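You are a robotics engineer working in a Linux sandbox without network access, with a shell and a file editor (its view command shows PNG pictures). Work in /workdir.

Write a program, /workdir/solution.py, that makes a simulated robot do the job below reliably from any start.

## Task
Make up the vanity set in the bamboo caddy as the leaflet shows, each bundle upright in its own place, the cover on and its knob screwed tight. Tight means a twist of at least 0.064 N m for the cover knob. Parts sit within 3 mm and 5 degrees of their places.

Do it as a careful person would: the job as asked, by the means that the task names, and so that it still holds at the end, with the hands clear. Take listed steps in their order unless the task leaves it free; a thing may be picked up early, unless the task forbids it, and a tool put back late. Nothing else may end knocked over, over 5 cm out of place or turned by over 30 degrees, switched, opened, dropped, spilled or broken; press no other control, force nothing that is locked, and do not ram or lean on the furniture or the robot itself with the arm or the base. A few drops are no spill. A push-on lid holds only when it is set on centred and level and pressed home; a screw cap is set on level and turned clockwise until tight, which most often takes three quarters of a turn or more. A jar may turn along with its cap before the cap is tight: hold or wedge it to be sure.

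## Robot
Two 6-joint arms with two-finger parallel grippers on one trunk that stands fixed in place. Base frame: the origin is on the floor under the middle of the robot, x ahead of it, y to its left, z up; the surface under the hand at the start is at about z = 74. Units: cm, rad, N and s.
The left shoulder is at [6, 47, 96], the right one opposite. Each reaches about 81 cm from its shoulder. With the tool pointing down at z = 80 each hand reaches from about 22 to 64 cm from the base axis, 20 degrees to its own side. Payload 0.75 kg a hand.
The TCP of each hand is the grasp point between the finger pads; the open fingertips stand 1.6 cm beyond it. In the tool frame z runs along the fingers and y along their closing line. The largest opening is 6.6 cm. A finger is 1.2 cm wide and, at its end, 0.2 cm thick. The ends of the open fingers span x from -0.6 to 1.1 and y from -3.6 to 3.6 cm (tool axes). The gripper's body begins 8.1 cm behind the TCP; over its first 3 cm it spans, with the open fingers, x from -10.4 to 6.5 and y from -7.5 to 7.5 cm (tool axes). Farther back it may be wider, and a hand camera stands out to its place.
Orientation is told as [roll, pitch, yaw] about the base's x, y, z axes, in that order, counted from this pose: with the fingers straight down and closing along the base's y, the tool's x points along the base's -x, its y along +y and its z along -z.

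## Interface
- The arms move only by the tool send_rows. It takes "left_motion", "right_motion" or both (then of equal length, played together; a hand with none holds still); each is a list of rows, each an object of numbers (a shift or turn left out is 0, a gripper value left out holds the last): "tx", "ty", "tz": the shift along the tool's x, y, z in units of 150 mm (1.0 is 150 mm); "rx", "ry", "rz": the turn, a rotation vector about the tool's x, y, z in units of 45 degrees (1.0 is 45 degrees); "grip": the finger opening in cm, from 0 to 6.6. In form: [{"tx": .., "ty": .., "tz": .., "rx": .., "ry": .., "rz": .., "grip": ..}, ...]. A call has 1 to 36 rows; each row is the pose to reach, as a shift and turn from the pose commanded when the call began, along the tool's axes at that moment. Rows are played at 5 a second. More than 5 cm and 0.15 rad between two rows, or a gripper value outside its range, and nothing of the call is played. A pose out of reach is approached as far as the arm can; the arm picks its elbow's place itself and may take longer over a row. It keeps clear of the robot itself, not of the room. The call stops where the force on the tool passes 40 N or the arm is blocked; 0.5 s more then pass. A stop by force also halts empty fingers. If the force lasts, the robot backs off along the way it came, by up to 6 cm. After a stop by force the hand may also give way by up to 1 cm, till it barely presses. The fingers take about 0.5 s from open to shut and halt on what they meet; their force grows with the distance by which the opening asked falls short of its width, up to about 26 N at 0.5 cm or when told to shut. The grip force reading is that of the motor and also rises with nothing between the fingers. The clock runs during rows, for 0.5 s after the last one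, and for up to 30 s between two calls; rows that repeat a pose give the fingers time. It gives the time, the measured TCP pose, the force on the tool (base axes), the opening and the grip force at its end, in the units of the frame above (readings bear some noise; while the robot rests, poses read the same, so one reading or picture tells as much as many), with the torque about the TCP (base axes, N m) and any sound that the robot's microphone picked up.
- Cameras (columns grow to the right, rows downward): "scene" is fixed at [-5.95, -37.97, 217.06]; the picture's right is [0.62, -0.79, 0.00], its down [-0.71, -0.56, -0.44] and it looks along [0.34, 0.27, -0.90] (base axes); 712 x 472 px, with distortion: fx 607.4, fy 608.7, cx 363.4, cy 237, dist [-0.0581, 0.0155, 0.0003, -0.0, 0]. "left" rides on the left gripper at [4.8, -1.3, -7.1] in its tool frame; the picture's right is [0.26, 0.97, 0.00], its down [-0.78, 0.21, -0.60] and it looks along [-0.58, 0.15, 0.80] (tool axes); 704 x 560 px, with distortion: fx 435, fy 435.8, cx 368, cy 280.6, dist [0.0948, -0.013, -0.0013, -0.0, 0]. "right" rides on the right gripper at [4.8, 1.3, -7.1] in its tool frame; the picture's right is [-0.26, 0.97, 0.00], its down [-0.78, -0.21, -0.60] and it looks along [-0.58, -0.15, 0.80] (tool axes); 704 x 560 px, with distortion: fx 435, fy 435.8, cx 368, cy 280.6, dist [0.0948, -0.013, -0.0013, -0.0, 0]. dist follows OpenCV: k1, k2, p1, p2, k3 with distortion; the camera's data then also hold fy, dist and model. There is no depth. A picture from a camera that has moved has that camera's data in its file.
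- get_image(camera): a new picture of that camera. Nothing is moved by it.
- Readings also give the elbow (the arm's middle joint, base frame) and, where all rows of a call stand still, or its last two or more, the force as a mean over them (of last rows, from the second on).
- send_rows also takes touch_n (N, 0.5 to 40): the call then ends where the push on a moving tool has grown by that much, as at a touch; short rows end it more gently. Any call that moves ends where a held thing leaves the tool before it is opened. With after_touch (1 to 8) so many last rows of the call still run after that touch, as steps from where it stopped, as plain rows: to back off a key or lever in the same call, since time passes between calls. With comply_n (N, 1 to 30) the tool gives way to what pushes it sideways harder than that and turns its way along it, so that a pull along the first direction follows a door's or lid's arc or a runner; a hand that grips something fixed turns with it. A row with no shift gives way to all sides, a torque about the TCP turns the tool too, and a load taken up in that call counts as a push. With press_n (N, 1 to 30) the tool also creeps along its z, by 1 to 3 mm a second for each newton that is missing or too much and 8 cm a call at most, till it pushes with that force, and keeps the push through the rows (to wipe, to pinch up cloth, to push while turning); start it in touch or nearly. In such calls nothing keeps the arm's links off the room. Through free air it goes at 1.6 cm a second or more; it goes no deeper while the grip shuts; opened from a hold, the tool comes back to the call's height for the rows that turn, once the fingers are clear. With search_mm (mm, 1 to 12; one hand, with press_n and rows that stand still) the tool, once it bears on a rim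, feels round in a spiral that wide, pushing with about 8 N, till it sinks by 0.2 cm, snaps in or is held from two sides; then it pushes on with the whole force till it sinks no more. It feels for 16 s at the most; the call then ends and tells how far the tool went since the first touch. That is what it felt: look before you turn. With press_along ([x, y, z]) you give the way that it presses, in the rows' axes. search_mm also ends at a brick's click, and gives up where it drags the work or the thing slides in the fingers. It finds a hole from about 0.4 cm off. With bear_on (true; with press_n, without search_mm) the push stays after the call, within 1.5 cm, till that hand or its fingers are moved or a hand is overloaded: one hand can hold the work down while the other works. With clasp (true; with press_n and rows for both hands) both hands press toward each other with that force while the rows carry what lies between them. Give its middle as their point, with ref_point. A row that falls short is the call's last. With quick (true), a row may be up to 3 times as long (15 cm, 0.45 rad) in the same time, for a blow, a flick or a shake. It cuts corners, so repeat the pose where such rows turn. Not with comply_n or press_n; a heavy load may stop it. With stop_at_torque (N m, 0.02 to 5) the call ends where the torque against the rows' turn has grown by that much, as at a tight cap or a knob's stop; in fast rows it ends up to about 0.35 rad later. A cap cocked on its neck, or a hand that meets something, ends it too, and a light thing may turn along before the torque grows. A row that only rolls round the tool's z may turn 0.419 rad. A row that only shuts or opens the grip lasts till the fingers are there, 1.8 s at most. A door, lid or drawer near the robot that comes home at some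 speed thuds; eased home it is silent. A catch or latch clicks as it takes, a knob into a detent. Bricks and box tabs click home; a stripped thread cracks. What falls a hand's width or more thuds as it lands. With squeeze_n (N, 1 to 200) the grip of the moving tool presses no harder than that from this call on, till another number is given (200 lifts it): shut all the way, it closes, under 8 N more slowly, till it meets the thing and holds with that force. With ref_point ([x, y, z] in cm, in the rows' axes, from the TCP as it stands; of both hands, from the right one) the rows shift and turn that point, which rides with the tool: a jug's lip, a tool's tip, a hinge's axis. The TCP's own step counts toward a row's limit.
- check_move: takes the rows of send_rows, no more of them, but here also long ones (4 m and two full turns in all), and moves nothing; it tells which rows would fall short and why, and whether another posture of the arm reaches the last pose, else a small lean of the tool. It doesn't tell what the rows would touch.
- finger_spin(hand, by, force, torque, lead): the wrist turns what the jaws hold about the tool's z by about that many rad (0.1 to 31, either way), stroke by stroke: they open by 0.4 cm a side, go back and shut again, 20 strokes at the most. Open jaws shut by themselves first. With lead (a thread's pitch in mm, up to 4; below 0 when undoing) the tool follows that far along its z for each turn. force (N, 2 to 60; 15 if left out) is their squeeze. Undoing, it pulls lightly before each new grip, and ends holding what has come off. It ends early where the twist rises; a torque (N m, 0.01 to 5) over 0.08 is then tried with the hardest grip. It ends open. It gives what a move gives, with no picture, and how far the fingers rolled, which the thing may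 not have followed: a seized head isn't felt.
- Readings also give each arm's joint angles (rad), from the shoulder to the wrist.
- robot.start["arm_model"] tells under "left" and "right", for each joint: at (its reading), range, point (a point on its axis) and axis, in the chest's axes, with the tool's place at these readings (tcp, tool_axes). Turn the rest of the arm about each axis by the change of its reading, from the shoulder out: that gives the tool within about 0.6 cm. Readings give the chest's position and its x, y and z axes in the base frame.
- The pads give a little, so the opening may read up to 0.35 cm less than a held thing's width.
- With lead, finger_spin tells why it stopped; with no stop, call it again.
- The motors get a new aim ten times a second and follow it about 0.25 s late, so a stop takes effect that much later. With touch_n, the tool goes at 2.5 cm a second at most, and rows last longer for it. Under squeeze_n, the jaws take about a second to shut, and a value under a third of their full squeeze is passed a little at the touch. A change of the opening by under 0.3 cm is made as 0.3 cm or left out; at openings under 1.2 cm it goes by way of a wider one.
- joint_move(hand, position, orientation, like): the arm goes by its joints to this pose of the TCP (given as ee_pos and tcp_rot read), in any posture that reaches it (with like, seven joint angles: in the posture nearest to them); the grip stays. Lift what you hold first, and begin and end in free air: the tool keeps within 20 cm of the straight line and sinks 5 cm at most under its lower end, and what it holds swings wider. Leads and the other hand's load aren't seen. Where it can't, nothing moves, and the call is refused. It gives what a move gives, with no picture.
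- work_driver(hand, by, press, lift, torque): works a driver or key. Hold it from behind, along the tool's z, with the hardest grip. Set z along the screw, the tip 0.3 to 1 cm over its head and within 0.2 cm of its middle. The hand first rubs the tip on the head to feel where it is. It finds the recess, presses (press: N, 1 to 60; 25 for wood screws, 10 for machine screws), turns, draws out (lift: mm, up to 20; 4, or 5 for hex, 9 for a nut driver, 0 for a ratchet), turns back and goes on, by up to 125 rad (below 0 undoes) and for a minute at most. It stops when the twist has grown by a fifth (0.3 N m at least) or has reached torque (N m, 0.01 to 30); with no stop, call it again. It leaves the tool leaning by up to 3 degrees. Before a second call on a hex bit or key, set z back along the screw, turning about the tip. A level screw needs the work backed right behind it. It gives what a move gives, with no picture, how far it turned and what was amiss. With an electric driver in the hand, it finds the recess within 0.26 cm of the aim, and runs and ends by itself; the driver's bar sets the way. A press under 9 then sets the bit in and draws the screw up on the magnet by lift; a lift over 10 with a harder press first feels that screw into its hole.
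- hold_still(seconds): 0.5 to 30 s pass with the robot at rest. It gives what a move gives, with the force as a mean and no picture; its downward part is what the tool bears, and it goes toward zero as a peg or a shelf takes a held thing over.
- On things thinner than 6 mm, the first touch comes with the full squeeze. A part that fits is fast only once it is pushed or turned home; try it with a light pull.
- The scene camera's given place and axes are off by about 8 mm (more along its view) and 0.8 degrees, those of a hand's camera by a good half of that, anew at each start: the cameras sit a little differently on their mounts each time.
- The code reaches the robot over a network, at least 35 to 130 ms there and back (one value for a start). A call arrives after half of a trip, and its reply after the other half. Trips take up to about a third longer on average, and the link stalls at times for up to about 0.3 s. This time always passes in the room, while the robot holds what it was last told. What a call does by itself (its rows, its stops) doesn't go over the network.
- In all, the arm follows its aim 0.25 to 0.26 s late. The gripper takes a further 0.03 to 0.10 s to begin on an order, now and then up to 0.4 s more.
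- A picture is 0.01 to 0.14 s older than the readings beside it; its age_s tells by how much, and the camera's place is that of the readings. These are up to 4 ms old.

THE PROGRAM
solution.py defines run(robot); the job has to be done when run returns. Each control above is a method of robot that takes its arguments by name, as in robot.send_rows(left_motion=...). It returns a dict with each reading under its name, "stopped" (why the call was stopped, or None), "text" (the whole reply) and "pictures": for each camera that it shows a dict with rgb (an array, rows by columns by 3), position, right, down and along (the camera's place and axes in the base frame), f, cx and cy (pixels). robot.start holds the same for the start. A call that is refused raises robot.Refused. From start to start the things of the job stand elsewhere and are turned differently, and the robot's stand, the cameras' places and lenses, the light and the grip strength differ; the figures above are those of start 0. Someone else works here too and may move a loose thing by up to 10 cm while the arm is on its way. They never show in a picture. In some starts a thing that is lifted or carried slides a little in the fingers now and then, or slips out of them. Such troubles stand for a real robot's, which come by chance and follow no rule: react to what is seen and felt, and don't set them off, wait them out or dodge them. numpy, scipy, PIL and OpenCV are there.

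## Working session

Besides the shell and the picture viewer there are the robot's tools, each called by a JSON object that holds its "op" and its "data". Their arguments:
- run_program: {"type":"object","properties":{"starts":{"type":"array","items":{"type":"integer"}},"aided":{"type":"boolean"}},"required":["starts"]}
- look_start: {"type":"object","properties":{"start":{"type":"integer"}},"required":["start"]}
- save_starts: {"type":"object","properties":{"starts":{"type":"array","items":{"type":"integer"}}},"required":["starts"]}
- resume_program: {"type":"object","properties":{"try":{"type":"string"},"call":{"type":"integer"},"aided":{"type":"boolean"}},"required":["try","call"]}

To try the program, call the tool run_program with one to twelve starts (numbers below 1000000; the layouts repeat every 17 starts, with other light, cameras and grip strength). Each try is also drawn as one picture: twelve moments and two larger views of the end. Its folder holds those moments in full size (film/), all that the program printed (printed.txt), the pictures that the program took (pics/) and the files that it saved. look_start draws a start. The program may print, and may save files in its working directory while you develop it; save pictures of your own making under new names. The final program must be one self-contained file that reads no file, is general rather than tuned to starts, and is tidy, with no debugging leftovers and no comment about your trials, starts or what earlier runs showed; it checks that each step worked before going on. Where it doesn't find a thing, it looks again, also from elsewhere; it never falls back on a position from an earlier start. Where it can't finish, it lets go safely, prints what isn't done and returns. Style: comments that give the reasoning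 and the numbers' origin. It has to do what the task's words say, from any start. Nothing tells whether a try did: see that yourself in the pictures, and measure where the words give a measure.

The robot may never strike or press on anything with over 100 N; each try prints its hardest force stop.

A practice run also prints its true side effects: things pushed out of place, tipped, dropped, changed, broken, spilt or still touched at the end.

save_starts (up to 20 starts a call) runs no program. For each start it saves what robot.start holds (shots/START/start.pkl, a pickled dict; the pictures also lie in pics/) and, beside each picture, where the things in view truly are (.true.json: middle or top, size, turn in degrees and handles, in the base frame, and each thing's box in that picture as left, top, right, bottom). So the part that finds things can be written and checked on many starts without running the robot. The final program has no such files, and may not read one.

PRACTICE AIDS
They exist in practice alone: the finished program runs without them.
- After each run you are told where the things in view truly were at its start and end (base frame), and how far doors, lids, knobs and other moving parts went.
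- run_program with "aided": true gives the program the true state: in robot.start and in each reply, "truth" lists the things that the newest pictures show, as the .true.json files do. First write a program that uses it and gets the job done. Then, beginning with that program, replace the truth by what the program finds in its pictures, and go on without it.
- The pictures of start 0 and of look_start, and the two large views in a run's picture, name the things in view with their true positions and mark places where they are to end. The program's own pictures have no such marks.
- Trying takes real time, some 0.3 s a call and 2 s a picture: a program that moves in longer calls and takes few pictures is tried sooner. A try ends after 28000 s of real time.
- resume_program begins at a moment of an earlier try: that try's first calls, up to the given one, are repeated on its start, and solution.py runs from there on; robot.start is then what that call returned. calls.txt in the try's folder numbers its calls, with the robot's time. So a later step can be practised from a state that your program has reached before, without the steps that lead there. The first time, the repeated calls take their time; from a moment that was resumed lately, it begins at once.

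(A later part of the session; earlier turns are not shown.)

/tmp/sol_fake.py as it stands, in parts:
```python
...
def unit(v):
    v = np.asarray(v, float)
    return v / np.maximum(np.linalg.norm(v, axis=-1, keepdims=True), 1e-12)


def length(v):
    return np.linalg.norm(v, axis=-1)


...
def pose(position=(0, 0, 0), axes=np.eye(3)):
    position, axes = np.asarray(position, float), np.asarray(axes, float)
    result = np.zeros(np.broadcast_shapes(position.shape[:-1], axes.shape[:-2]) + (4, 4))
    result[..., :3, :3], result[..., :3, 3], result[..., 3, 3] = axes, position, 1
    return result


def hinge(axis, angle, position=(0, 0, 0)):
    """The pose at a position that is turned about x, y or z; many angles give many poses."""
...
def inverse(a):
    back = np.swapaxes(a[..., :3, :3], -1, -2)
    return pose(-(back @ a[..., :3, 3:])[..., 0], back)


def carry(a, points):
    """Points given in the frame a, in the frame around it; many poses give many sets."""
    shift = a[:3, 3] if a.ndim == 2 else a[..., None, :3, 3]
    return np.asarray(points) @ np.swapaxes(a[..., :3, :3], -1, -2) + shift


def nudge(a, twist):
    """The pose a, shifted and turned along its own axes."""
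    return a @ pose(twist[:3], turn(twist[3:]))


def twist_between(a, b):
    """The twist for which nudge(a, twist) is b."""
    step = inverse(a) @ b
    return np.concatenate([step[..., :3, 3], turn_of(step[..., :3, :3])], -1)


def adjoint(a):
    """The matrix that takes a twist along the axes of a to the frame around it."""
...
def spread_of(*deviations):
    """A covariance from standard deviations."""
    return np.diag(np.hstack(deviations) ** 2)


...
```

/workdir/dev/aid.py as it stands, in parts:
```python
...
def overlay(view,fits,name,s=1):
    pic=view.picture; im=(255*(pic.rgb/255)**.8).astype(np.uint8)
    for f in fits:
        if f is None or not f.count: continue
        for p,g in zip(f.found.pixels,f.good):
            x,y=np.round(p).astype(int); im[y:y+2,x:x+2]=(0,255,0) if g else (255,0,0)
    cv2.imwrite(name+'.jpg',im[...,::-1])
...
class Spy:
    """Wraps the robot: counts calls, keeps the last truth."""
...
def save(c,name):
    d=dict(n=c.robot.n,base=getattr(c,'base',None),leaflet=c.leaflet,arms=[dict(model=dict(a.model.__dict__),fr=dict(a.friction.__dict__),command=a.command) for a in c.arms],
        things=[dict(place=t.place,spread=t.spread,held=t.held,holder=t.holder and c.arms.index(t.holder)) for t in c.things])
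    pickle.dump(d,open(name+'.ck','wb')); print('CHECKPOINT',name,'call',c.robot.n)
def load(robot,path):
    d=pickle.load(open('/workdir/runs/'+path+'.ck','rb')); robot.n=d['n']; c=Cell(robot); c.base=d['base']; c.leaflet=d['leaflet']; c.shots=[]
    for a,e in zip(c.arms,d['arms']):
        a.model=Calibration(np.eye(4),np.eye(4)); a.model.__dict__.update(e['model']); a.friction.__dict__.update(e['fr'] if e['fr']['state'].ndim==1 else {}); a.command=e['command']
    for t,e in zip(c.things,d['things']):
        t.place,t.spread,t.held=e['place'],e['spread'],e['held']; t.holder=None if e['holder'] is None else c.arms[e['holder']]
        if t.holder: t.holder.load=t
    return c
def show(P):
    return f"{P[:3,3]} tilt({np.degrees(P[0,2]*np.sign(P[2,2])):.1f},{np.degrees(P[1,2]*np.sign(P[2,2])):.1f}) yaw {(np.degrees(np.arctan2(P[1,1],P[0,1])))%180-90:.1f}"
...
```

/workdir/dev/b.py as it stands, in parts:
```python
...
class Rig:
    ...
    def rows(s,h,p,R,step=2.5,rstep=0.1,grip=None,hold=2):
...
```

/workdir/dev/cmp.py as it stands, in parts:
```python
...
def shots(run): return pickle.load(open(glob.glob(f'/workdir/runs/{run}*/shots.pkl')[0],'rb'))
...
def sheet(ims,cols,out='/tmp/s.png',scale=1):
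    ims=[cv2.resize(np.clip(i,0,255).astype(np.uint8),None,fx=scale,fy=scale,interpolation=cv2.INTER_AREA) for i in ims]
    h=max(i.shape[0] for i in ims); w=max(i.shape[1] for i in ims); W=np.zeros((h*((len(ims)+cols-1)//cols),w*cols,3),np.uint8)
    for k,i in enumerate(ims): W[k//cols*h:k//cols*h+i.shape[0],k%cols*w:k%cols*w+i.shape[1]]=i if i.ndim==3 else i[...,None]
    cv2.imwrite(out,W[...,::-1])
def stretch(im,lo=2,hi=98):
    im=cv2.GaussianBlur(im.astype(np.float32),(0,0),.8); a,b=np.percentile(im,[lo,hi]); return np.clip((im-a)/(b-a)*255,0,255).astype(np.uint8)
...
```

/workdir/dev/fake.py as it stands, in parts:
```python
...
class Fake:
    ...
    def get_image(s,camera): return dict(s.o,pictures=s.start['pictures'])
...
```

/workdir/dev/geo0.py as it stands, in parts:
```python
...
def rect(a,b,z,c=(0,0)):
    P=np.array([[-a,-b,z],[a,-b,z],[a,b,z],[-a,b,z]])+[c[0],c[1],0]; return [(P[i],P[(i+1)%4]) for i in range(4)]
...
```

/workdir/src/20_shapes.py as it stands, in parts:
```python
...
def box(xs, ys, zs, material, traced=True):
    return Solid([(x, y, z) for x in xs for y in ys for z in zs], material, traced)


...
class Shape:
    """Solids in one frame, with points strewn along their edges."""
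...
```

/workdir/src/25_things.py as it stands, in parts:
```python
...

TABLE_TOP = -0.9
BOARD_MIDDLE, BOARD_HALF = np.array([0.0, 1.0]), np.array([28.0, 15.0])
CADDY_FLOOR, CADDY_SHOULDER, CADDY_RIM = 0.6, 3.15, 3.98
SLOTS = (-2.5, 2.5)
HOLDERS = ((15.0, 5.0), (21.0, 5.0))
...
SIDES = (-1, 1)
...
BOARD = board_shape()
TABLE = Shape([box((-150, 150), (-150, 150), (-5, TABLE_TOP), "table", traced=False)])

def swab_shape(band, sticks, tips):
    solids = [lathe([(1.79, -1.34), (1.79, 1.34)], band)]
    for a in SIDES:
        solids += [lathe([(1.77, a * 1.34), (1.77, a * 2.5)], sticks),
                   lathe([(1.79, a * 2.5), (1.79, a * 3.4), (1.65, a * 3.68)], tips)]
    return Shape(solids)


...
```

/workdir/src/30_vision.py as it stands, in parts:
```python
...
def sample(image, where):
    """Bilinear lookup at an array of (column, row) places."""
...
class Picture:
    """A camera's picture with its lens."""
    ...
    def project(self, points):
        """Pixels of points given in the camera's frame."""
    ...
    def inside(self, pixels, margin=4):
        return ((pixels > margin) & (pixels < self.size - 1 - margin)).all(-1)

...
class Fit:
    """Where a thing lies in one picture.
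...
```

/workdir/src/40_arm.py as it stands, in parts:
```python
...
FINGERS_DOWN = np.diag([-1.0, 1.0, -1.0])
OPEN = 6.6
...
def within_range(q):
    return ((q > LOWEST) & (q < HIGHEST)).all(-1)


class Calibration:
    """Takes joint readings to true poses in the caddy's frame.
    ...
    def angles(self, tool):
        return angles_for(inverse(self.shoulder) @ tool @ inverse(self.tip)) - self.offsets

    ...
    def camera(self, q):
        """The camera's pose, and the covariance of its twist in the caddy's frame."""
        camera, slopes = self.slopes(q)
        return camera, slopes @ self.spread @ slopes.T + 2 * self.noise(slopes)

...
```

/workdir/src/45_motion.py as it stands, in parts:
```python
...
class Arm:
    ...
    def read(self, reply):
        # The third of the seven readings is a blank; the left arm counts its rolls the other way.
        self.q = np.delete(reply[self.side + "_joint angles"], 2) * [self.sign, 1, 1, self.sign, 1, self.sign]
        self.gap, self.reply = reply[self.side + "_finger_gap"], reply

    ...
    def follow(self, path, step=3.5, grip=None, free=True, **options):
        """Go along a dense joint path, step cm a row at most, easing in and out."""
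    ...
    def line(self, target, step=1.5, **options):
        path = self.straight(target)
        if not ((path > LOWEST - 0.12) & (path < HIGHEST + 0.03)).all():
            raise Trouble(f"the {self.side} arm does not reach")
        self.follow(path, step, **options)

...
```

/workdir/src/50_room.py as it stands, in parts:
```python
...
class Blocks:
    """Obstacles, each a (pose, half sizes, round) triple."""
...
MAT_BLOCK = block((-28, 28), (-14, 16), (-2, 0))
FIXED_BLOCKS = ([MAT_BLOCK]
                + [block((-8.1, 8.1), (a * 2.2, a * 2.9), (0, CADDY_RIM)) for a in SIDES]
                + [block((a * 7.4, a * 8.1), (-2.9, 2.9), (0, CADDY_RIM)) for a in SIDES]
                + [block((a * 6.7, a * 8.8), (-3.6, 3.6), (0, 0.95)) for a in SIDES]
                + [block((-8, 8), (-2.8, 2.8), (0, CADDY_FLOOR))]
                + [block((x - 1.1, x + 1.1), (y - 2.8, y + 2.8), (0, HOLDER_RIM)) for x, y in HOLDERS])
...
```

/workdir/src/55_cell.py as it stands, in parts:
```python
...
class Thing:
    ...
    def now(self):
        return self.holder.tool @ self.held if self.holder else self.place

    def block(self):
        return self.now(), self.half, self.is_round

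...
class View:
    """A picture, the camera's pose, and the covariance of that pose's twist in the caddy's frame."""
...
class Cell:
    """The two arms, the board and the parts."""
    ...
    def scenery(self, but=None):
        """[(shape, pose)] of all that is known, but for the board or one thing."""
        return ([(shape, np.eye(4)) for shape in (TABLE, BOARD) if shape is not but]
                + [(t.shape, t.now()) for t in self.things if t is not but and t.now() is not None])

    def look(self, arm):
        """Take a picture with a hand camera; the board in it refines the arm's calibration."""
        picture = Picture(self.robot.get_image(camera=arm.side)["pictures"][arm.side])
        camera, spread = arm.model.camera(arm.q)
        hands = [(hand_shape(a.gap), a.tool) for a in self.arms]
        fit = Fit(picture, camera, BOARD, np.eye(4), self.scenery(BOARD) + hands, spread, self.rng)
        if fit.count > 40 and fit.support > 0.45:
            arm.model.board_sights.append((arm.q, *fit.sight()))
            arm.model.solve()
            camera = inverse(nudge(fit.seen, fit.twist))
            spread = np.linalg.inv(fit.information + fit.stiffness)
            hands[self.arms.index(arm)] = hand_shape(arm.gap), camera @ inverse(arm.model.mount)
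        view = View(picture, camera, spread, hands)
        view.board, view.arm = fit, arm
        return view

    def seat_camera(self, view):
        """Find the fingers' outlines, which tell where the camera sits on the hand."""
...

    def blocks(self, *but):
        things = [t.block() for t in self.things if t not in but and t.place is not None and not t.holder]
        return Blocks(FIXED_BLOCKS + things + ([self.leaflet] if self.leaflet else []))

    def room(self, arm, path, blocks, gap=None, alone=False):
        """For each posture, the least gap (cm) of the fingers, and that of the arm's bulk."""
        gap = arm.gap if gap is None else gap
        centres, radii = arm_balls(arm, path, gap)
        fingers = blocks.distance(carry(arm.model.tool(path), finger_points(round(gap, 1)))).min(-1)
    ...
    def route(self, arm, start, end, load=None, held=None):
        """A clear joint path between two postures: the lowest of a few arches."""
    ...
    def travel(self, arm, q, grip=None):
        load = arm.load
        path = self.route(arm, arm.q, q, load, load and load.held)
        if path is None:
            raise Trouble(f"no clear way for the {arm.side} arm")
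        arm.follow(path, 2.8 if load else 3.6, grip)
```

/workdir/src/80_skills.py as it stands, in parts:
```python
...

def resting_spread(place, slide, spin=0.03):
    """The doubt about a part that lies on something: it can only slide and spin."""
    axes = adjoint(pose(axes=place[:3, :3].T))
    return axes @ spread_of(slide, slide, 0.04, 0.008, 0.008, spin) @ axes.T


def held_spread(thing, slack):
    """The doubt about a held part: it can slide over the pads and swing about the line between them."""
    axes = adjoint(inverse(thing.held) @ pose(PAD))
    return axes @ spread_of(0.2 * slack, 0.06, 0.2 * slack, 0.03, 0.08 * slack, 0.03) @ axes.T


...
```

View /tmp/s.png

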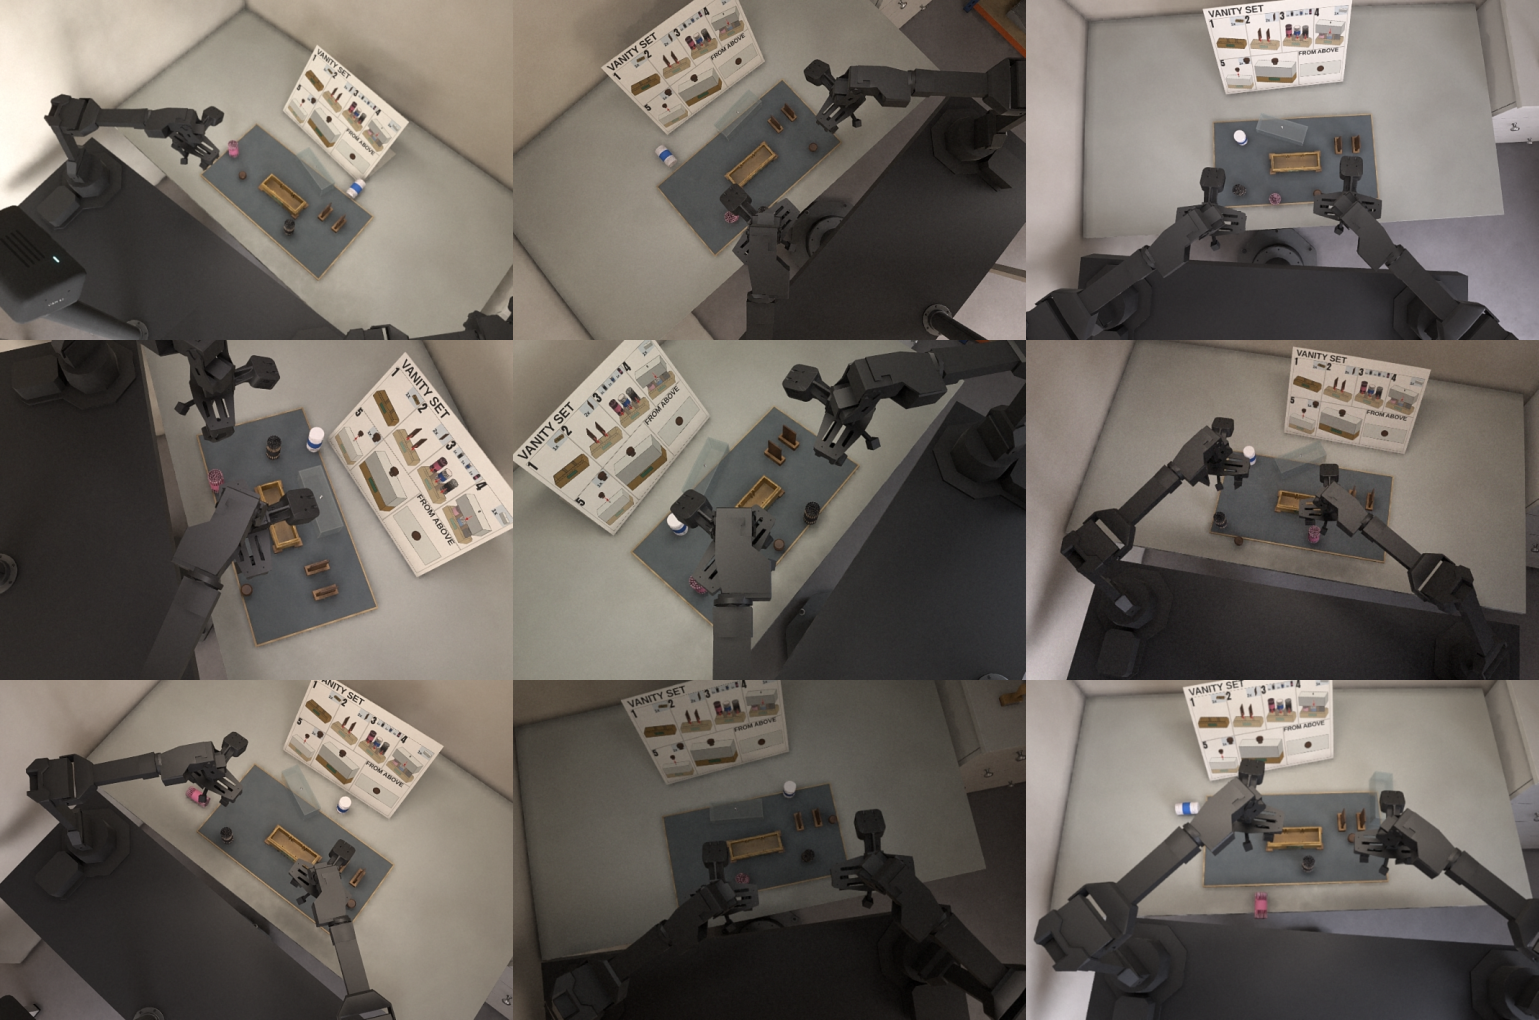

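View /tmp/s2.png

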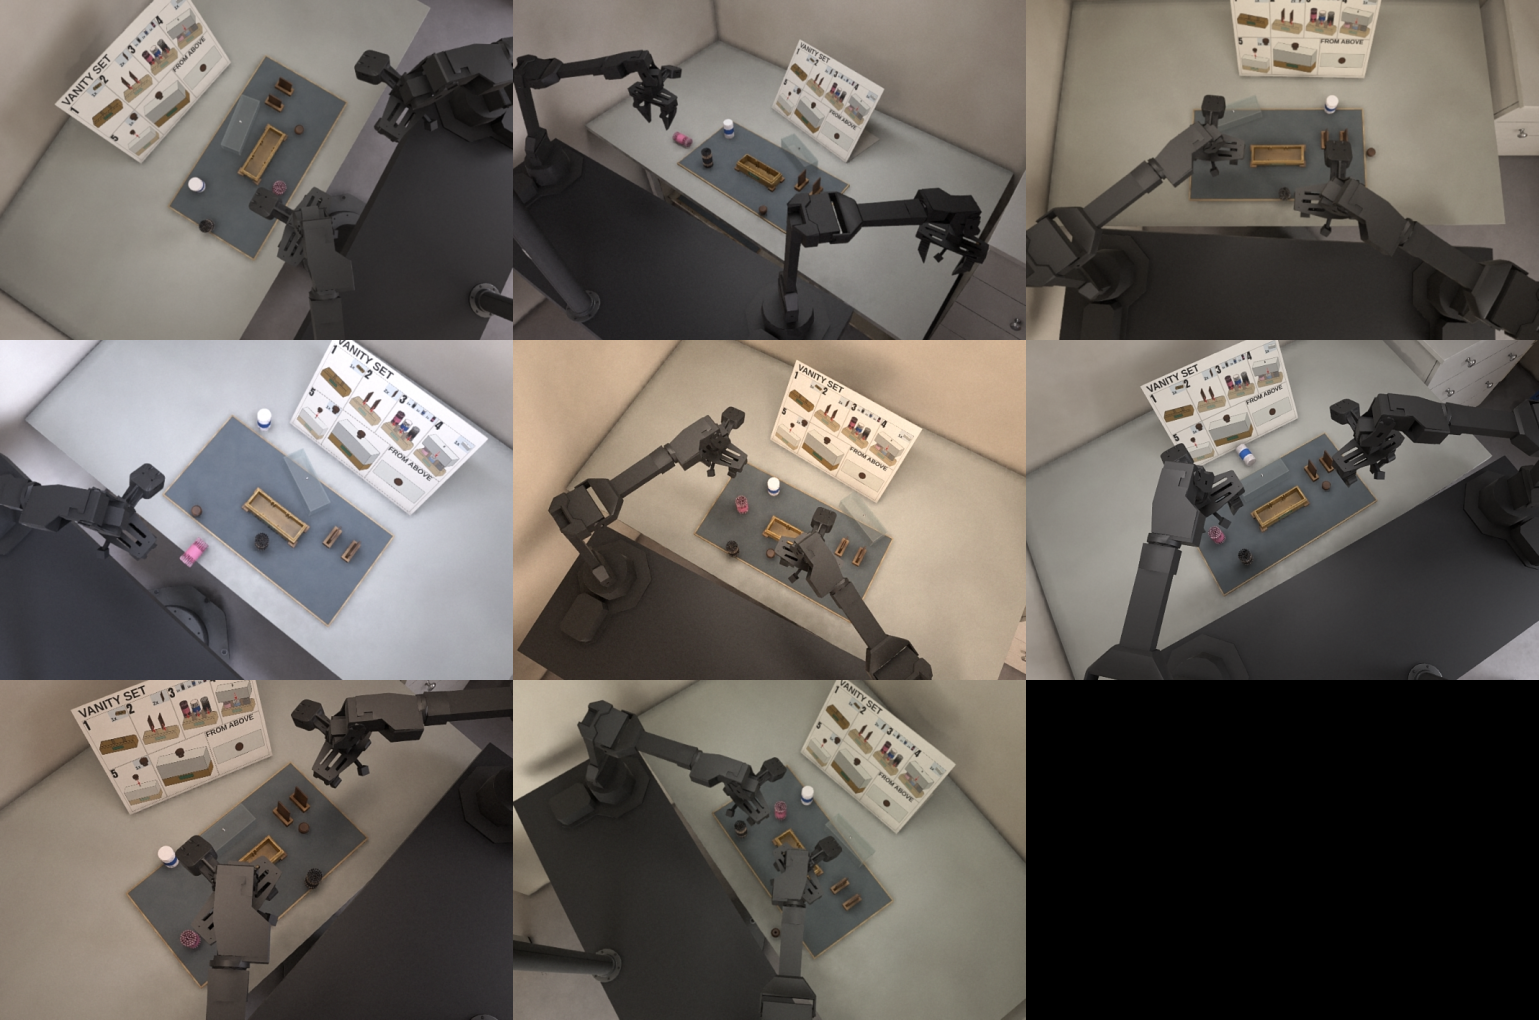

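```bash
cd /workdir && export OMP_NUM_THREADS=1 OPENBLAS_NUM_THREADS=1 && cat > src/35_search.py <<'EOF'


# ---------------------------------------------------------------------------
# Searching pictures for what may be anywhere.
# ---------------------------------------------------------------------------

def climb(score, low, high, count, rng):
    """The best of many random rows of numbers, bettered by drawing again around the leaders."""
    low, high = np.array(low, float), np.array(high, float)
    tries, width = rng.uniform(low, high, (count, len(low))), (high - low) / count ** (1 / len(low))
    for _ in range(7):
        scores = np.concatenate([score(part) for part in np.array_split(tries, len(tries) // 2000 + 1)])
        elite = tries[np.argsort(-scores)[:30]]
        tries = np.vstack([elite, elite[rng.integers(30, size=400)] + width * rng.normal(size=(400, len(low)))])
        width = width * 0.6
    return elite[0], scores.max()


def level_poses(rows, height):
    """Poses from rows of (x, y, yaw)."""
    return hinge(Z, rows[..., 2], np.stack([rows[..., 0], rows[..., 1], height + 0 * rows[..., 0]], -1))


def outline(half_x, half_y, count=12):
    """Points around a rectangle in the xy plane."""
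    marks = np.linspace(-0.9, 0.9, count)
    ring = [point for side in SIDES for mark in marks for point in ((mark, side, 0), (side, mark, 0))]
    return np.array(ring) * (half_x, half_y, 0)


def rim_contrast(picture, image, seen, half, band):
    """By how much an image is higher just inside a rectangle than just outside, all along it."""
    inner, outer = (picture.project(carry(seen, outline(half[0] + a * band, half[1] + a * band))) for a in SIDES)
    return (sample(image, inner) - sample(image, outer))[..., 0] * picture.inside(outer, 0)


def find_board(picture, rng):
    """The caddy's frame in the base frame. The mat is half as bright as the table around it."""
    dark = -np.log(cv2.GaussianBlur(picture.rgb.mean(-1), (0, 0), 2) + picture.floor)

    def score(rows):
        seen = inverse(picture.told_pose) @ level_poses(rows, MAT_HEIGHT) @ pose((*BOARD_MIDDLE, 0))
        return sum(np.clip(rim_contrast(picture, dark, seen, BOARD_HALF, band), -0.2, 0.4).mean(-1) for band in (0.7, 2.5))

    row, contrast = climb(score, (25, -30, -2.2), (70, 30, -0.9), 12000, rng)
    return level_poses(row, MAT_HEIGHT) if contrast > 0.3 else None


def find_leaflet(picture, camera, rng):
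    """The pose of the leaflet's sheet, which is brighter than the room and full of print."""
    light = np.log(picture.smooth.mean(-1) + picture.floor)
    paper = cv2.morphologyEx(light, cv2.MORPH_CLOSE, np.ones((5, 5)))
    lines = np.clip((paper - light - 0.05) / 0.15, 0, 1)
    reach = int(3.0 * picture.focal[0] / length(camera[:3, 3])) | 1
    busy = np.minimum(cv2.blur(lines, (reach, reach)) / 0.08, 1)
    face = np.array([(x, y, 0) for x in np.linspace(-0.9, 0.9, 10) for y in np.linspace(-0.9, 0.9, 7)]) * LEAFLET_HALF

    def sheets(rows):
        return level_poses(rows, TABLE_TOP) @ hinge(X, LEAFLET_LEAN) @ pose((0, LEAFLET_HALF[1], 0))

    def score(rows):
        seen = inverse(camera) @ sheets(rows)
        pixels = picture.project(carry(seen, face))
        return (((sample(busy, pixels)[..., 0] - 0.3) * picture.inside(pixels, 0)).mean(-1)
                + rim_contrast(picture, busy, seen, LEAFLET_HALF, 2.0).mean(-1)
                + 3 * np.clip(rim_contrast(picture, paper, seen, LEAFLET_HALF, 0.5), -0.1, 0.15).mean(-1))

    row, likeness = climb(score, (-30, 17, -0.7), (30, 45, 0.7), 6000, rng)
    return sheets(row), likeness
EOF
python3 - <<'EOF'
p='/workdir/src/25_things.py'; s=open(p).read()
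s=s.replace("TABLE_TOP = -0.9\n","TABLE_TOP = -0.9\nMAT_HEIGHT = 74 - TABLE_TOP  # in the base frame\nLEAFLET_HALF, LEAFLET_LEAN = np.array([21.0, 14.85, 0.2]), np.radians(63)  # an A3 card on a strut\n")
open(p,'w').write(s)
EOF
cat > /tmp/a.py <<'EOF'
import sys; sys.path.insert(0,'/workdir/dev')
from cmp import *
ims=[]; rng=np.random.default_rng(0); rect=[]
for st in range(17):
    T=json.load(open(f'shots/{st}/pics/000_scene.true.json'))['things']; cad=[t for t in T if 'caddy' in t['name']][0]
    B=hinge(Z,np.radians(cad['yaw']),[*cad['centre'][:2],74.9]); t0=time.time()
    pic=Picture(pickle.load(open(f'shots/{st}/start.pkl','rb'))['pictures']['scene'])
    b=find_board(pic,rng); t1=time.time()
    cam=inverse(b)@pic.told_pose
    sp=spread_of([.5,.5,1.0],[.012,.012,.012])
    f=Fit(pic,cam,BOARD,np.eye(4),[(TABLE,np.eye(4))],sp,rng); cam=inverse(nudge(f.seen,f.twist)); t2=time.time()
    L,s=find_leaflet(pic,cam,rng)
    print(st,twist_between(B,b)*[1,1,1,57,57,57],f.count,round(f.support,2),f.twist*[1,1,1,57,57,57],'leaf',carry(L,(0,-14.85,0)),round(np.degrees(np.arctan2(L[1,0],L[0,0]))),round(s,2),'%.1f %.1f %.1f'%(t1-t0,t2-t1,time.time()-t2))
    g=np.stack(np.meshgrid(np.arange(-25,25,.14),np.arange(18,-18,-.14),[0]),-1)[:,:,0]
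    im=stretch(sample(pic.rgb,pic.project(carry(inverse(cam)@L,g))),1,99.5); cv2.rectangle(im,(int(4/.14),int(3.15/.14)),(int(46/.14),int(32.85/.14)),(255,0,0),1); rect.append(im)
sheet(rect,5,'/tmp/s.png',.85)
EOF
python3 /tmp/a.py
```

```text
0 [ 0.71  0.73  0.    0.    0.   -0.04] 500 0.71 [ 0.21  0.27 -0.71 -0.17 -0.17  0.21] leaf [-3.59 23.25 -0.9 ] -9 1.07 0.2 0.1 0.2
1 [-0.16  0.63  0.    0.    0.   -1.14] 500 0.65 [-0.02 -0.31  0.4  -0.09  0.13  0.29] leaf [ 5.2  25.68 -0.9 ] -9 1.12 0.2 0.1 0.2
2 [-1.07  0.15  0.    0.    0.   -1.46] 500 0.51 [ 0.73 -0.12 -0.55 -0.03  0.1   0.32] leaf [-3.93 26.26 -0.9 ] -2 1.08 0.2 0.1 0.2
3 [ 0.17 -0.34  0.    0.    0.   -0.4 ] 500 0.54 [ 0.48 -0.1   0.89 -0.06 -0.11  0.39] leaf [ 3.22 22.11 -0.9 ] 8 1.19 0.2 0.1 0.2
4 [-0.35  1.19  0.    0.    0.   -0.99] 500 0.47 [-0.07  0.12 -0.17 -0.02 -0.11  0.89] leaf [-7.77 24.56 -0.9 ] 6 1.27 0.2 0.1 0.2
5 [ 0.7   1.97  0.    0.    0.   -0.29] 500 0.52 [ 0.09 -0.3   0.79  0.05 -0.08 -0.09] leaf [ 9.29 25.65 -0.9 ] -5 1.14 0.2 0.1 0.2
6 [ 0.2   0.91  0.    0.    0.   -1.06] 500 0.61 [ 0.12  0.   -0.45  0.02 -0.16  0.48] leaf [-2.7  25.73 -0.9 ] 2 1.23 0.2 0.1 0.2
7 [-0.62 -0.28  0.    0.    0.    0.63] 500 0.47 [-0.08 -0.33 -0.64  0.04 -0.01  0.14] leaf [-4.35 27.25 -0.9 ] -3 0.96 0.2 0.1 0.2
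8 [10.46  0.2   0.    0.    0.    1.58] 500 0.26 [-0.33  0.1  -0.26  0.07  0.25 -0.69] leaf [-18.    24.86  -0.9 ] 7 0.69 0.2 0.1 0.2
9 [-0.64 -0.15  0.    0.    0.   -0.71] 500 0.68 [ 0.12 -0.15  0.3   0.14  0.15 -0.14] leaf [-1.73 27.02 -0.9 ] -11 1.08 0.2 0.1 0.2
10 [0.65 0.81 0.   0.   0.   0.34] 500 0.68 [-0.5   0.35  0.41 -0.05 -0.41  0.13] leaf [-3.4  29.53 -0.9 ] -23 1.14 0.2 0.1 0.2
11 [-0.37  0.72  0.    0.    0.   -0.93] 500 0.56 [-0.09 -0.05 -0.62 -0.07  0.01  0.12] leaf [ 7.6 26.6 -0.9] -1 0.75 0.2 0.1 0.2
12 [-0.6  -0.23  0.    0.    0.   -0.08] 500 0.75 [-0.05  0.17 -0.64 -0.   -0.04 -0.11] leaf [ 7.31 22.35 -0.9 ] -2 0.99 0.2 0.1 0.2
13 [ 1.73 -0.18  0.    0.    0.   -0.14] 500 0.48 [ 0.25  0.08  0.25 -0.   -0.16  0.29] leaf [-2.91 24.48 -0.9 ] -6 1.06 0.2 0.1 0.2
14 [ 0.59 -0.69  0.    0.    0.    0.07] 500 0.69 [ 0.15 -0.1  -0.14 -0.12  0.16  0.07] leaf [ 0.92 26.59 -0.9 ] -8 1.11 0.2 0.1 0.2
15 [ 0.7   0.7   0.    0.    0.   -0.19] 500 0.44 [-0.04 -0.07  0.87  0.03  0.1  -0.43] leaf [ 4.7  26.28 -0.9 ] -18 1.12 0.2 0.1 0.2
16 [ 1.86  0.03  0.    0.    0.   -0.03] 500 0.43 [ 0.39  0.19  0.1   0.02 -0.06  0.2 ] leaf [-8.16 25.71 -0.9 ] 12 1.1 0.2 0.1 0.2
```

View /tmp/s.png

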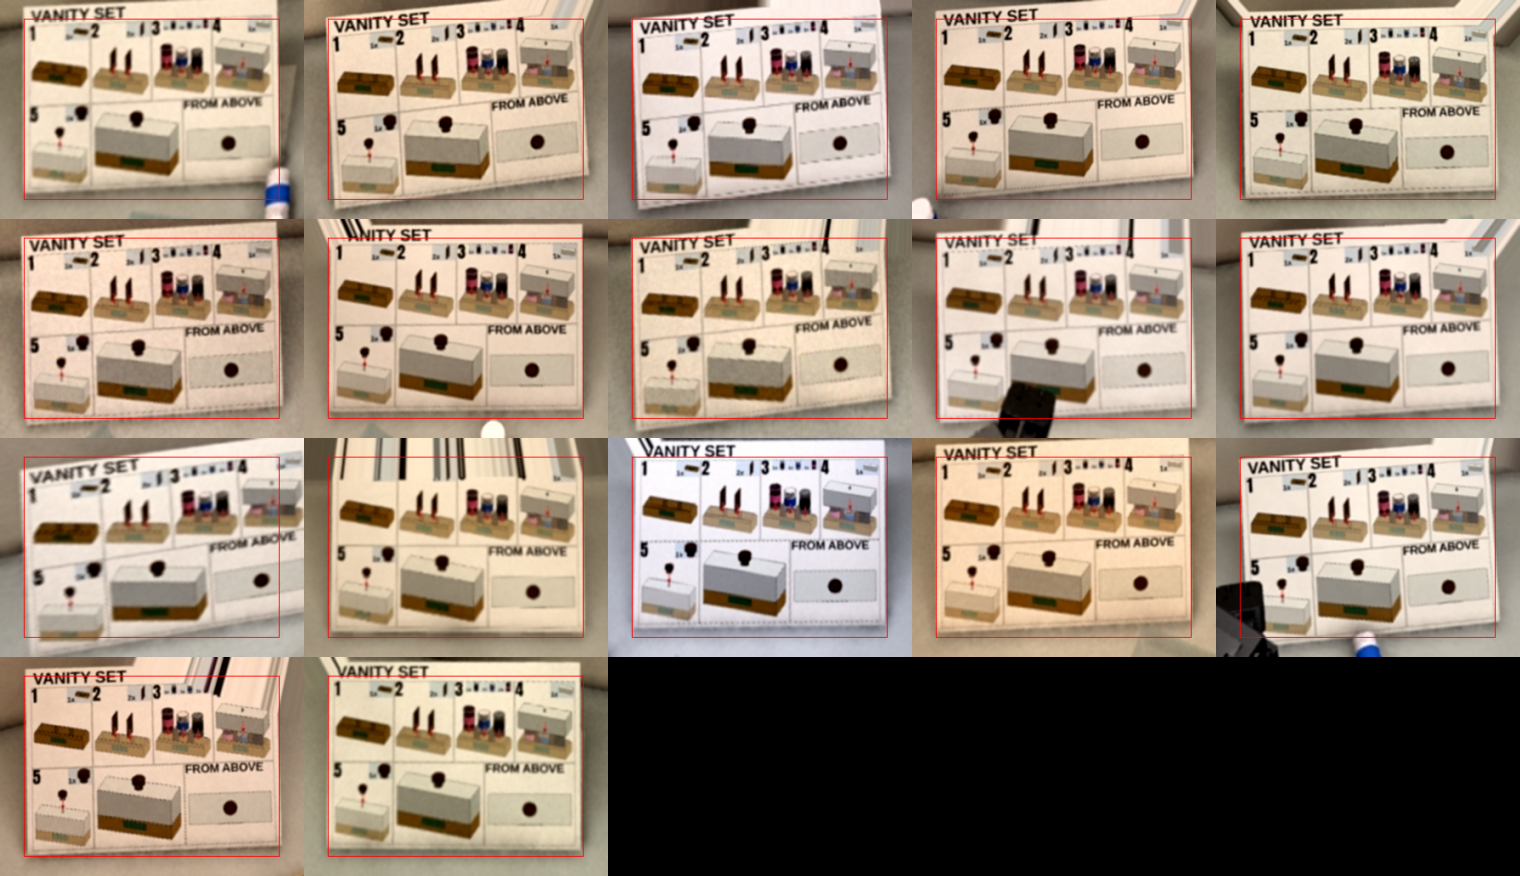

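```bash
cd /workdir && export OMP_NUM_THREADS=1 OPENBLAS_NUM_THREADS=1 && cat > /tmp/a.py <<'EOF'
import sys; sys.path.insert(0,'/workdir/dev')
from cmp import *
ims=[]; rng=np.random.default_rng(0); rect=[]; R=[]
S=Shape([box((-21,21),(-14.85,14.85),(-.1,0),'white')],.15)
for st in (0,1,3,4,5,6,9,10,12,13,14,15,16):
    pic=Picture(pickle.load(open(f'shots/{st}/start.pkl','rb'))['pictures']['scene'])
    b=find_board(pic,rng); cam=inverse(b)@pic.told_pose
    f=Fit(pic,cam,BOARD,np.eye(4),[(TABLE,np.eye(4))],spread_of([.5,.5,1.0],[.012,.012,.012]),rng); cam=inverse(nudge(f.seen,f.twist))
    L,s=find_leaflet(pic,cam,rng)
    for sp in (1,.5):
        f=Fit(pic,cam,S,L,[],sp**2*spread_of([1.5,1.5,1.5],[.08,.08,.05]),rng); L=nudge(L,f.twist)
    print(st,f.count,round(f.support,2),'mid',L[:3,3],'foot',carry(L,(0,-14.85,0)),'yaw %.1f lean %.1f roll %.1f'%(np.degrees(np.arctan2(L[1,0],L[0,0])),np.degrees(np.arccos(L[2,2])),np.degrees(L[2,0])))
    g=np.stack(np.meshgrid(np.arange(-25,25,.14),np.arange(18,-18,-.14),[0]),-1)[:,:,0]
    im=stretch(sample(pic.rgb,pic.project(carry(inverse(cam)@L,g))),1,99.5); cv2.rectangle(im,(int(4/.14),int(3.15/.14)),(int(46/.14),int(32.85/.14)),(255,0,0),1); rect.append(im)
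    g=np.stack(np.meshgrid(np.arange(-21,21,.05),np.arange(15,-15,-.05),[0]),-1)[:,:,0]
    if st in (12,13,16,6): R.append(stretch(sample(pic.rgb,pic.project(carry(inverse(cam)@L,g))),1,99.5))
sheet(rect,5,'/tmp/s.png',.85)
im=np.mean(R,0).astype(np.uint8)
for x in range(-20,21,5): cv2.line(im,(int((x+21)*20),0),(int((x+21)*20),600),(0,160,255),1); cv2.putText(im,str(x),(int((x+21)*20),595),0,.4,(255,0,0))
for y in range(-10,15,5): cv2.line(im,(0,int((15-y)*20)),(840,int((15-y)*20)),(0,160,255),1); cv2.putText(im,str(y),(0,int((15-y)*20)),0,.4,(255,0,0))
sheet([im],1,'/tmp/s2.png')
EOF
python3 /tmp/a.py
```

```text
0 500 0.99 mid [-2.81 31.82 13.61] foot [-3.46 24.31  0.82] yaw -6.7 lean 59.5 roll 1.1
1 500 1.0 mid [ 7.03 33.22 13.94] foot [ 6.68 25.67  1.16] yaw -3.0 lean 59.4 roll 0.2
3 500 0.99 mid [ 1.92 30.66 13.28] foot [ 3.53 23.11  0.6 ] yaw 11.8 lean 58.7 roll 0.2
4 500 1.0 mid [-8.02 32.29 13.23] foot [-7.07 24.78  0.46] yaw 7.5 lean 59.3 roll -0.2
5 500 1.0 mid [10.11 32.36 14.13] foot [ 9.91 24.83  1.33] yaw -1.0 lean 59.5 roll -0.3
6 500 1.0 mid [-3.12 33.91 13.04] foot [-2.83 26.35  0.25] yaw 2.6 lean 59.4 roll -0.2
9 500 1.0 mid [ 0.25 34.3  13.58] foot [-0.87 26.83  0.79] yaw -8.3 lean 59.5 roll -0.1
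10 500 0.98 mid [ 1.2  37.61 11.28] foot [-0.28 30.6  -1.72] yaw -10.2 lean 61.2 roll -0.9
12 500 1.0 mid [ 7.47 31.22 12.69] foot [ 7.18 23.5   0.01] yaw -1.2 lean 58.7 roll -0.6
13 500 1.0 mid [-2.22 32.87 13.53] foot [-2.72 25.3   0.77] yaw -4.3 lean 59.3 roll 0.3
14 500 0.9 mid [ 2.56 34.05 12.86] foot [ 2.25 26.26  0.22] yaw -1.9 lean 58.3 roll -0.2
15 415 1.0 mid [ 7.44 33.78 13.08] foot [ 5.33 26.41  0.36] yaw -16.6 lean 58.9 roll 0.4
16 500 1.0 mid [-10.29  33.43  13.46] foot [-8.63 25.98  0.72] yaw 10.8 lean 59.1 roll 1.0
```

View /tmp/s2.png

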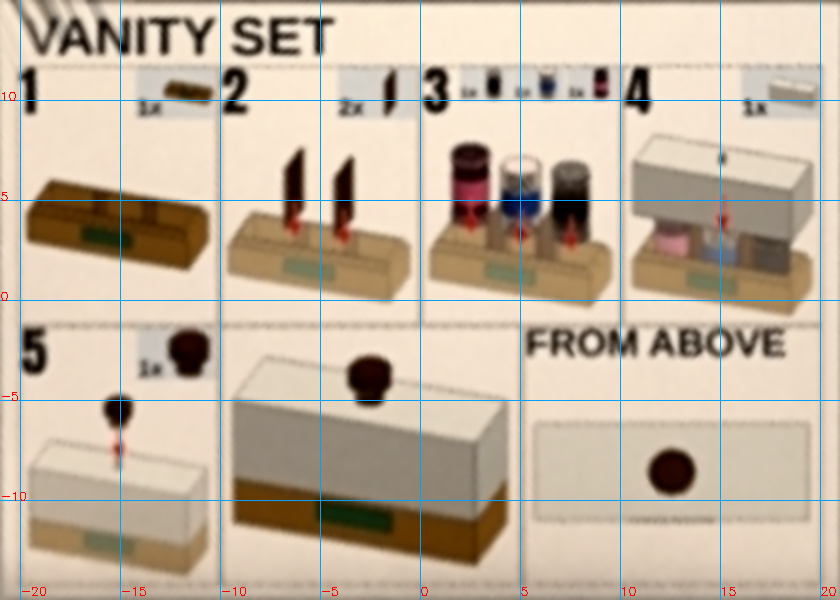

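```bash
cd /workdir && export OMP_NUM_THREADS=1 OPENBLAS_NUM_THREADS=1 && python3 - <<'EOF'
p='/workdir/src/25_things.py'; s=open(p).read()
s=s.replace("LEAFLET_HALF, LEAFLET_LEAN = np.array([21.0, 14.85, 0.2]), np.radians(63)  # an A3 card on a strut\n","LEAFLET_HALF, LEAFLET_LEAN = np.array([21.0, 14.85, 0.1]), np.radians(60)  # an A3 card on a stand\n")
s=s.replace("\n\ndef swab_shape","LEAFLET = Shape([box(*np.outer(LEAFLET_HALF, SIDES), \"paper\")], 0.15)\n\n\ndef swab_shape")
open(p,'w').write(s)
p='/workdir/src/35_search.py'; s=open(p).read()
s=s.replace("level_poses(rows, TABLE_TOP) @ hinge","level_poses(rows, 0) @ hinge")
s=s.replace('''    row, likeness = climb(score, (-30, 17, -0.7), (30, 45, 0.7), 6000, rng)
    return sheets(row), likeness
''','''    place = sheets(climb(score, (-30, 17, -0.7), (30, 45, 0.7), 6000, rng)[0])
    for scale in (1, 0.4):
        fit = Fit(picture, camera, LEAFLET, place, [], scale ** 2 * resting_spread(place, 2, 0.12, 0.3, 0.01), rng)
        place = nudge(place, fit.twist)
    return place if fit.support > 0.6 else None
''')
s=s.replace('''def outline(''','''def resting_spread(place, slide, spin=0.03, rise=0.04, tilt=0.008):
    """The doubt about a thing that rests on something: it can slide and spin, but hardly rise or tilt."""
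    axes = adjoint(pose(axes=place[:3, :3].T))
    return axes @ spread_of(slide, slide, rise, tilt, tilt, spin) @ axes.T


def outline(''')
open(p,'w').write(s)
p='/workdir/src/80_skills.py'; s=open(p).read()
a=s.index("def resting_spread"); b=s.index("def held_spread"); s=s[:a]+s[b:]
open(p,'w').write(s)
p='/workdir/src/55_cell.py'; s=open(p).read()
s=s.replace('''    def blocks(self, *but):
        things = [t.block() for t in self.things if t not in but and t.place is not None and not t.holder]
        return Blocks(FIXED_BLOCKS + things + ([self.leaflet] if self.leaflet else []))
''','''    def blocks(self, *but):
        blocks = FIXED_BLOCKS + [t.block() for t in self.things if t not in but and t.place is not None and not t.holder]
        if any(t.now() is None for t in self.things):
            blocks.append(ANYWHERE)
        if self.leaflet is not None:
            blocks.append((self.leaflet @ pose((0, 0, -3)), LEAFLET_HALF + (0.5, 1, 3.3), False))
        return Blocks(blocks)
''')
s=s.replace('''        return ([(shape, np.eye(4)) for shape in (TABLE, BOARD) if shape is not but]
''','''        return ([(shape, np.eye(4)) for shape in (TABLE, BOARD) if shape is not but]
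                + [(LEAFLET, self.leaflet)] * (self.leaflet is not None)
''')
open(p,'w').write(s)
p='/workdir/src/50_room.py'; s=open(p).read()
s=s.replace("FIXED_BLOCKS = (","ANYWHERE = block((-50, 50), (-25, 30), (-2, 7.5))  # where a part may stand that is not found\nFIXED_BLOCKS = (")
open(p,'w').write(s)
EOF
cat > src/60_survey.py <<'EOF'


# ---------------------------------------------------------------------------
# Looking around.
# ---------------------------------------------------------------------------

def overview(cell, camera):
    """A view of the scene camera; the board in the picture tells where that camera is."""
    picture = Picture(cell.robot.get_image(camera="scene")["pictures"]["scene"])
    fit = Fit(picture, camera, BOARD, np.eye(4), cell.scenery(BOARD), spread_of([0.5, 0.5, 1], [0.012] * 3), cell.rng)
    view = View(picture, inverse(nudge(fit.seen, fit.twist)), np.linalg.inv(fit.information + fit.stiffness), [])
    view.board, view.arm = fit, None
    return view


def look_at(cell, arm, target, distance, unlike=(), grip=None):
    """Look at a point from about a distance, in a posture unlike some others."""
    count, mount = 1500, arm.model.mount
    leans = Rotation.from_rotvec(np.c_[cell.rng.uniform(-1.1, 1.1, (count, 2)), np.zeros(count)]).as_matrix()
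    axes = leans @ hinge(Z, cell.rng.uniform(-np.pi, np.pi, count))[:, :3, :3] @ FINGERS_DOWN
    # The fingers hide the picture's lower third, so the target is put above its middle.
    sight = axes @ mount[:3, :3] @ unit((0, -0.25, 1))
    far = distance * cell.rng.uniform(1, 1.3, (count, 1))
    q = arm.model.angles(pose(target - far * sight - axes @ mount[:3, 3], axes))
    good = within_range(q) & (np.abs(q[:, 3]) < 1.6) & (np.abs(q[:, 5]) < 2.4) & (q[:, 2] > 0.75) & (sight[:, 2] < -0.55)
    q, far = q[good], far[good, 0]
    merit = -0.15 * length(q - arm.q) - far / distance
    merit += np.min([length((q - other) * (1, 1, 1, 0.7, 1, 0.4)) for other in unlike] + [np.ones(len(q))], 0)
    blocks = cell.blocks()
    for choice in q[np.argsort(-merit)[:60]]:
        if min(cell.room(arm, choice, blocks)) > 3.5 and cell.route(arm, arm.q, choice) is not None:
            cell.travel(arm, choice, grip)
            return cell.look(arm)
    return None


def survey(cell):
    """Find the board and the leaflet, and calibrate each arm while it looks over its half of the table."""
    for arm in cell.arms:
        arm.follow(np.linspace(arm.q, arm.park, 40))
    picture = Picture(cell.robot.get_image(camera="scene")["pictures"]["scene"])
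    base = inverse(find_board(picture, cell.rng))
    for arm in cell.arms:
        arm.model = Calibration(base @ arm.shoulder, arm.mount())
    views = [overview(cell, base @ picture.told_pose)]
    cell.leaflet = find_leaflet(views[0].picture, views[0].camera, cell.rng)
    for arm in cell.arms:
        postures = []
        for x, y, distance, gap in ((0, 2, 36, OPEN), (14, 4, 34, OPEN), (24, -8, 30, 4.0), (4, -10, 28, OPEN),
                                    (22, 14, 30, 3.0), (2, 12, 28, OPEN), (0, 0, 24, OPEN)):
            view = look_at(cell, arm, np.array([arm.sign * x, y, 2]), distance, postures, gap)
            if view:
                view.fingers = cell.seat_camera(view)
                postures.append(arm.q)
                views.append(view)
        cell.travel(arm, arm.park)
    return views
EOF
cat > dev/e6.py <<'EOF'
def run(robot):
    robot=Spy(robot); c=Cell(robot); c.shots=[]; t0=time.time()
    for d,(x,y) in zip(c.dividers,HOLDERS): d.place=pose((x,y,3.6))
    V=survey(c)
    T=robot.start.get('truth')
    for i,v in enumerate(V):
        f=getattr(v,'fingers',None)
        print(i,v.arm and v.arm.side,'board',v.board.count,round(v.board.support,2),v.board.twist*[1,1,1,57,57,57],'fingers',f and (f.count,round(f.support,2)))
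        overlay(v,[v.board,f],f'v{i:02d}')
        c.shots.append(dict(side=v.arm and v.arm.side,rgb=v.picture.rgb.astype(np.uint8),lens=(v.picture.focal,v.picture.centre,v.picture.dist),camera=v.camera,spread=v.spread,tools=[h[1] for h in v.hands],gaps=getattr(v,'gaps',[]),leaflet=c.leaflet,support=v.board.support,count=v.board.count))
    for a in c.arms: print(a.side,(a.model.errors.reshape(4,6)*[1,1,1,57,57,57]).ravel())
    print('leaflet',c.leaflet is not None and show(c.leaflet),'real',time.time()-t0)
    pickle.dump(c.shots,open('shots.pkl','wb')); save(c,'surveyed')
EOF
sed -i 's/        view.board, view.arm = fit, arm/        view.board, view.arm, view.gaps = fit, arm, [a.gap for a in self.arms]/' src/55_cell.py
python3 dev/build.py dev/aid.py dev/e6.py && sed -i 's/def get_image(s,camera): return dict(s.o,pictures=s.start\[.pictures.\])/def get_image(s,camera): return dict(s.o,pictures=s.start["pictures"])/' dev/fake.py && python3 dev/fake.py 12 | cut -c1-150
```

```text
1602 lines
0 None board 500 0.78 [-0.09  0.1  -0.62  0.   -0.03 -0.2 ] fingers None
1 left board 500 0.09 [-3.9   3.65  0.36  0.23 -0.51  5.73] fingers (236, np.float64(0.85))
2 left board 388 0.32 [ 12.91  -2.17   7.01  -4.93 -10.64   1.83] fingers (236, np.float64(0.93))
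3 left board 500 0.03 [-0.26  5.42  2.14  0.01 -2.1   3.48] fingers (263, np.float64(0.02))
4 left board 500 0.1 [ 3.8  -6.38 -3.31 -5.53 -0.39 -0.04] fingers (236, np.float64(0.84))
5 left board 500 0.07 [ 0.55  0.74 -1.21  0.08  1.5   0.68] fingers (263, np.float64(0.02))
6 left board 500 0.05 [ 2.7  -3.29  0.68 -0.81 -1.47 -2.41] fingers (236, np.float64(0.93))
7 left board 500 0.06 [-1.62 -0.3  -1.57 -0.39  2.77 -0.85] fingers (236, np.float64(0.93))
8 right board 0 0.0 [  9.67 -10.11  -4.58  -3.27 -10.32   6.44] fingers (261, np.float64(0.9))
9 right board 500 0.02 [-6.7  -0.5   6.42  1.17  6.43  1.39] fingers (261, np.float64(0.9))
10 right board 476 0.18 [-6.65  1.45  3.83  1.33  3.4   2.92] fingers (265, np.float64(0.0))
11 right board 500 0.0 [-1.78  1.95  1.86  0.93  1.81 -0.55] fingers (261, np.float64(0.89))
12 right board 500 0.07 [-6.55  2.55  5.9  -0.22  7.25 -3.04] fingers (265, np.float64(0.0))
13 right board 427 0.04 [-6.07 -2.53  0.24 -3.21  4.57 -1.18] fingers (261, np.float64(0.92))
14 right board 0 0.0 [ -6.67 -10.35  -4.45  -9.65   5.89  -0.75] fingers (261, np.float64(0.84))
left [0.   0.   0.   0.   0.   0.   0.   0.   0.   0.   0.   0.   0.   0.   0.   0.   0.   0.   0.32 0.14 0.49 0.37 0.25 0.29]
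right [ 0.    0.    0.    0.    0.    0.    0.    0.    0.    0.    0.    0.    0.    0.    0.    0.    0.    0.   -0.02 -0.41 -0.78 -0.07 -0.19  0.1 
leaflet [ 7.46 31.25 12.69] tilt(-0.9,-49.0) yaw -1.9 real 5.53532338142395
CHECKPOINT surveyed call 35
calls 19 time 78.70000000000002
```

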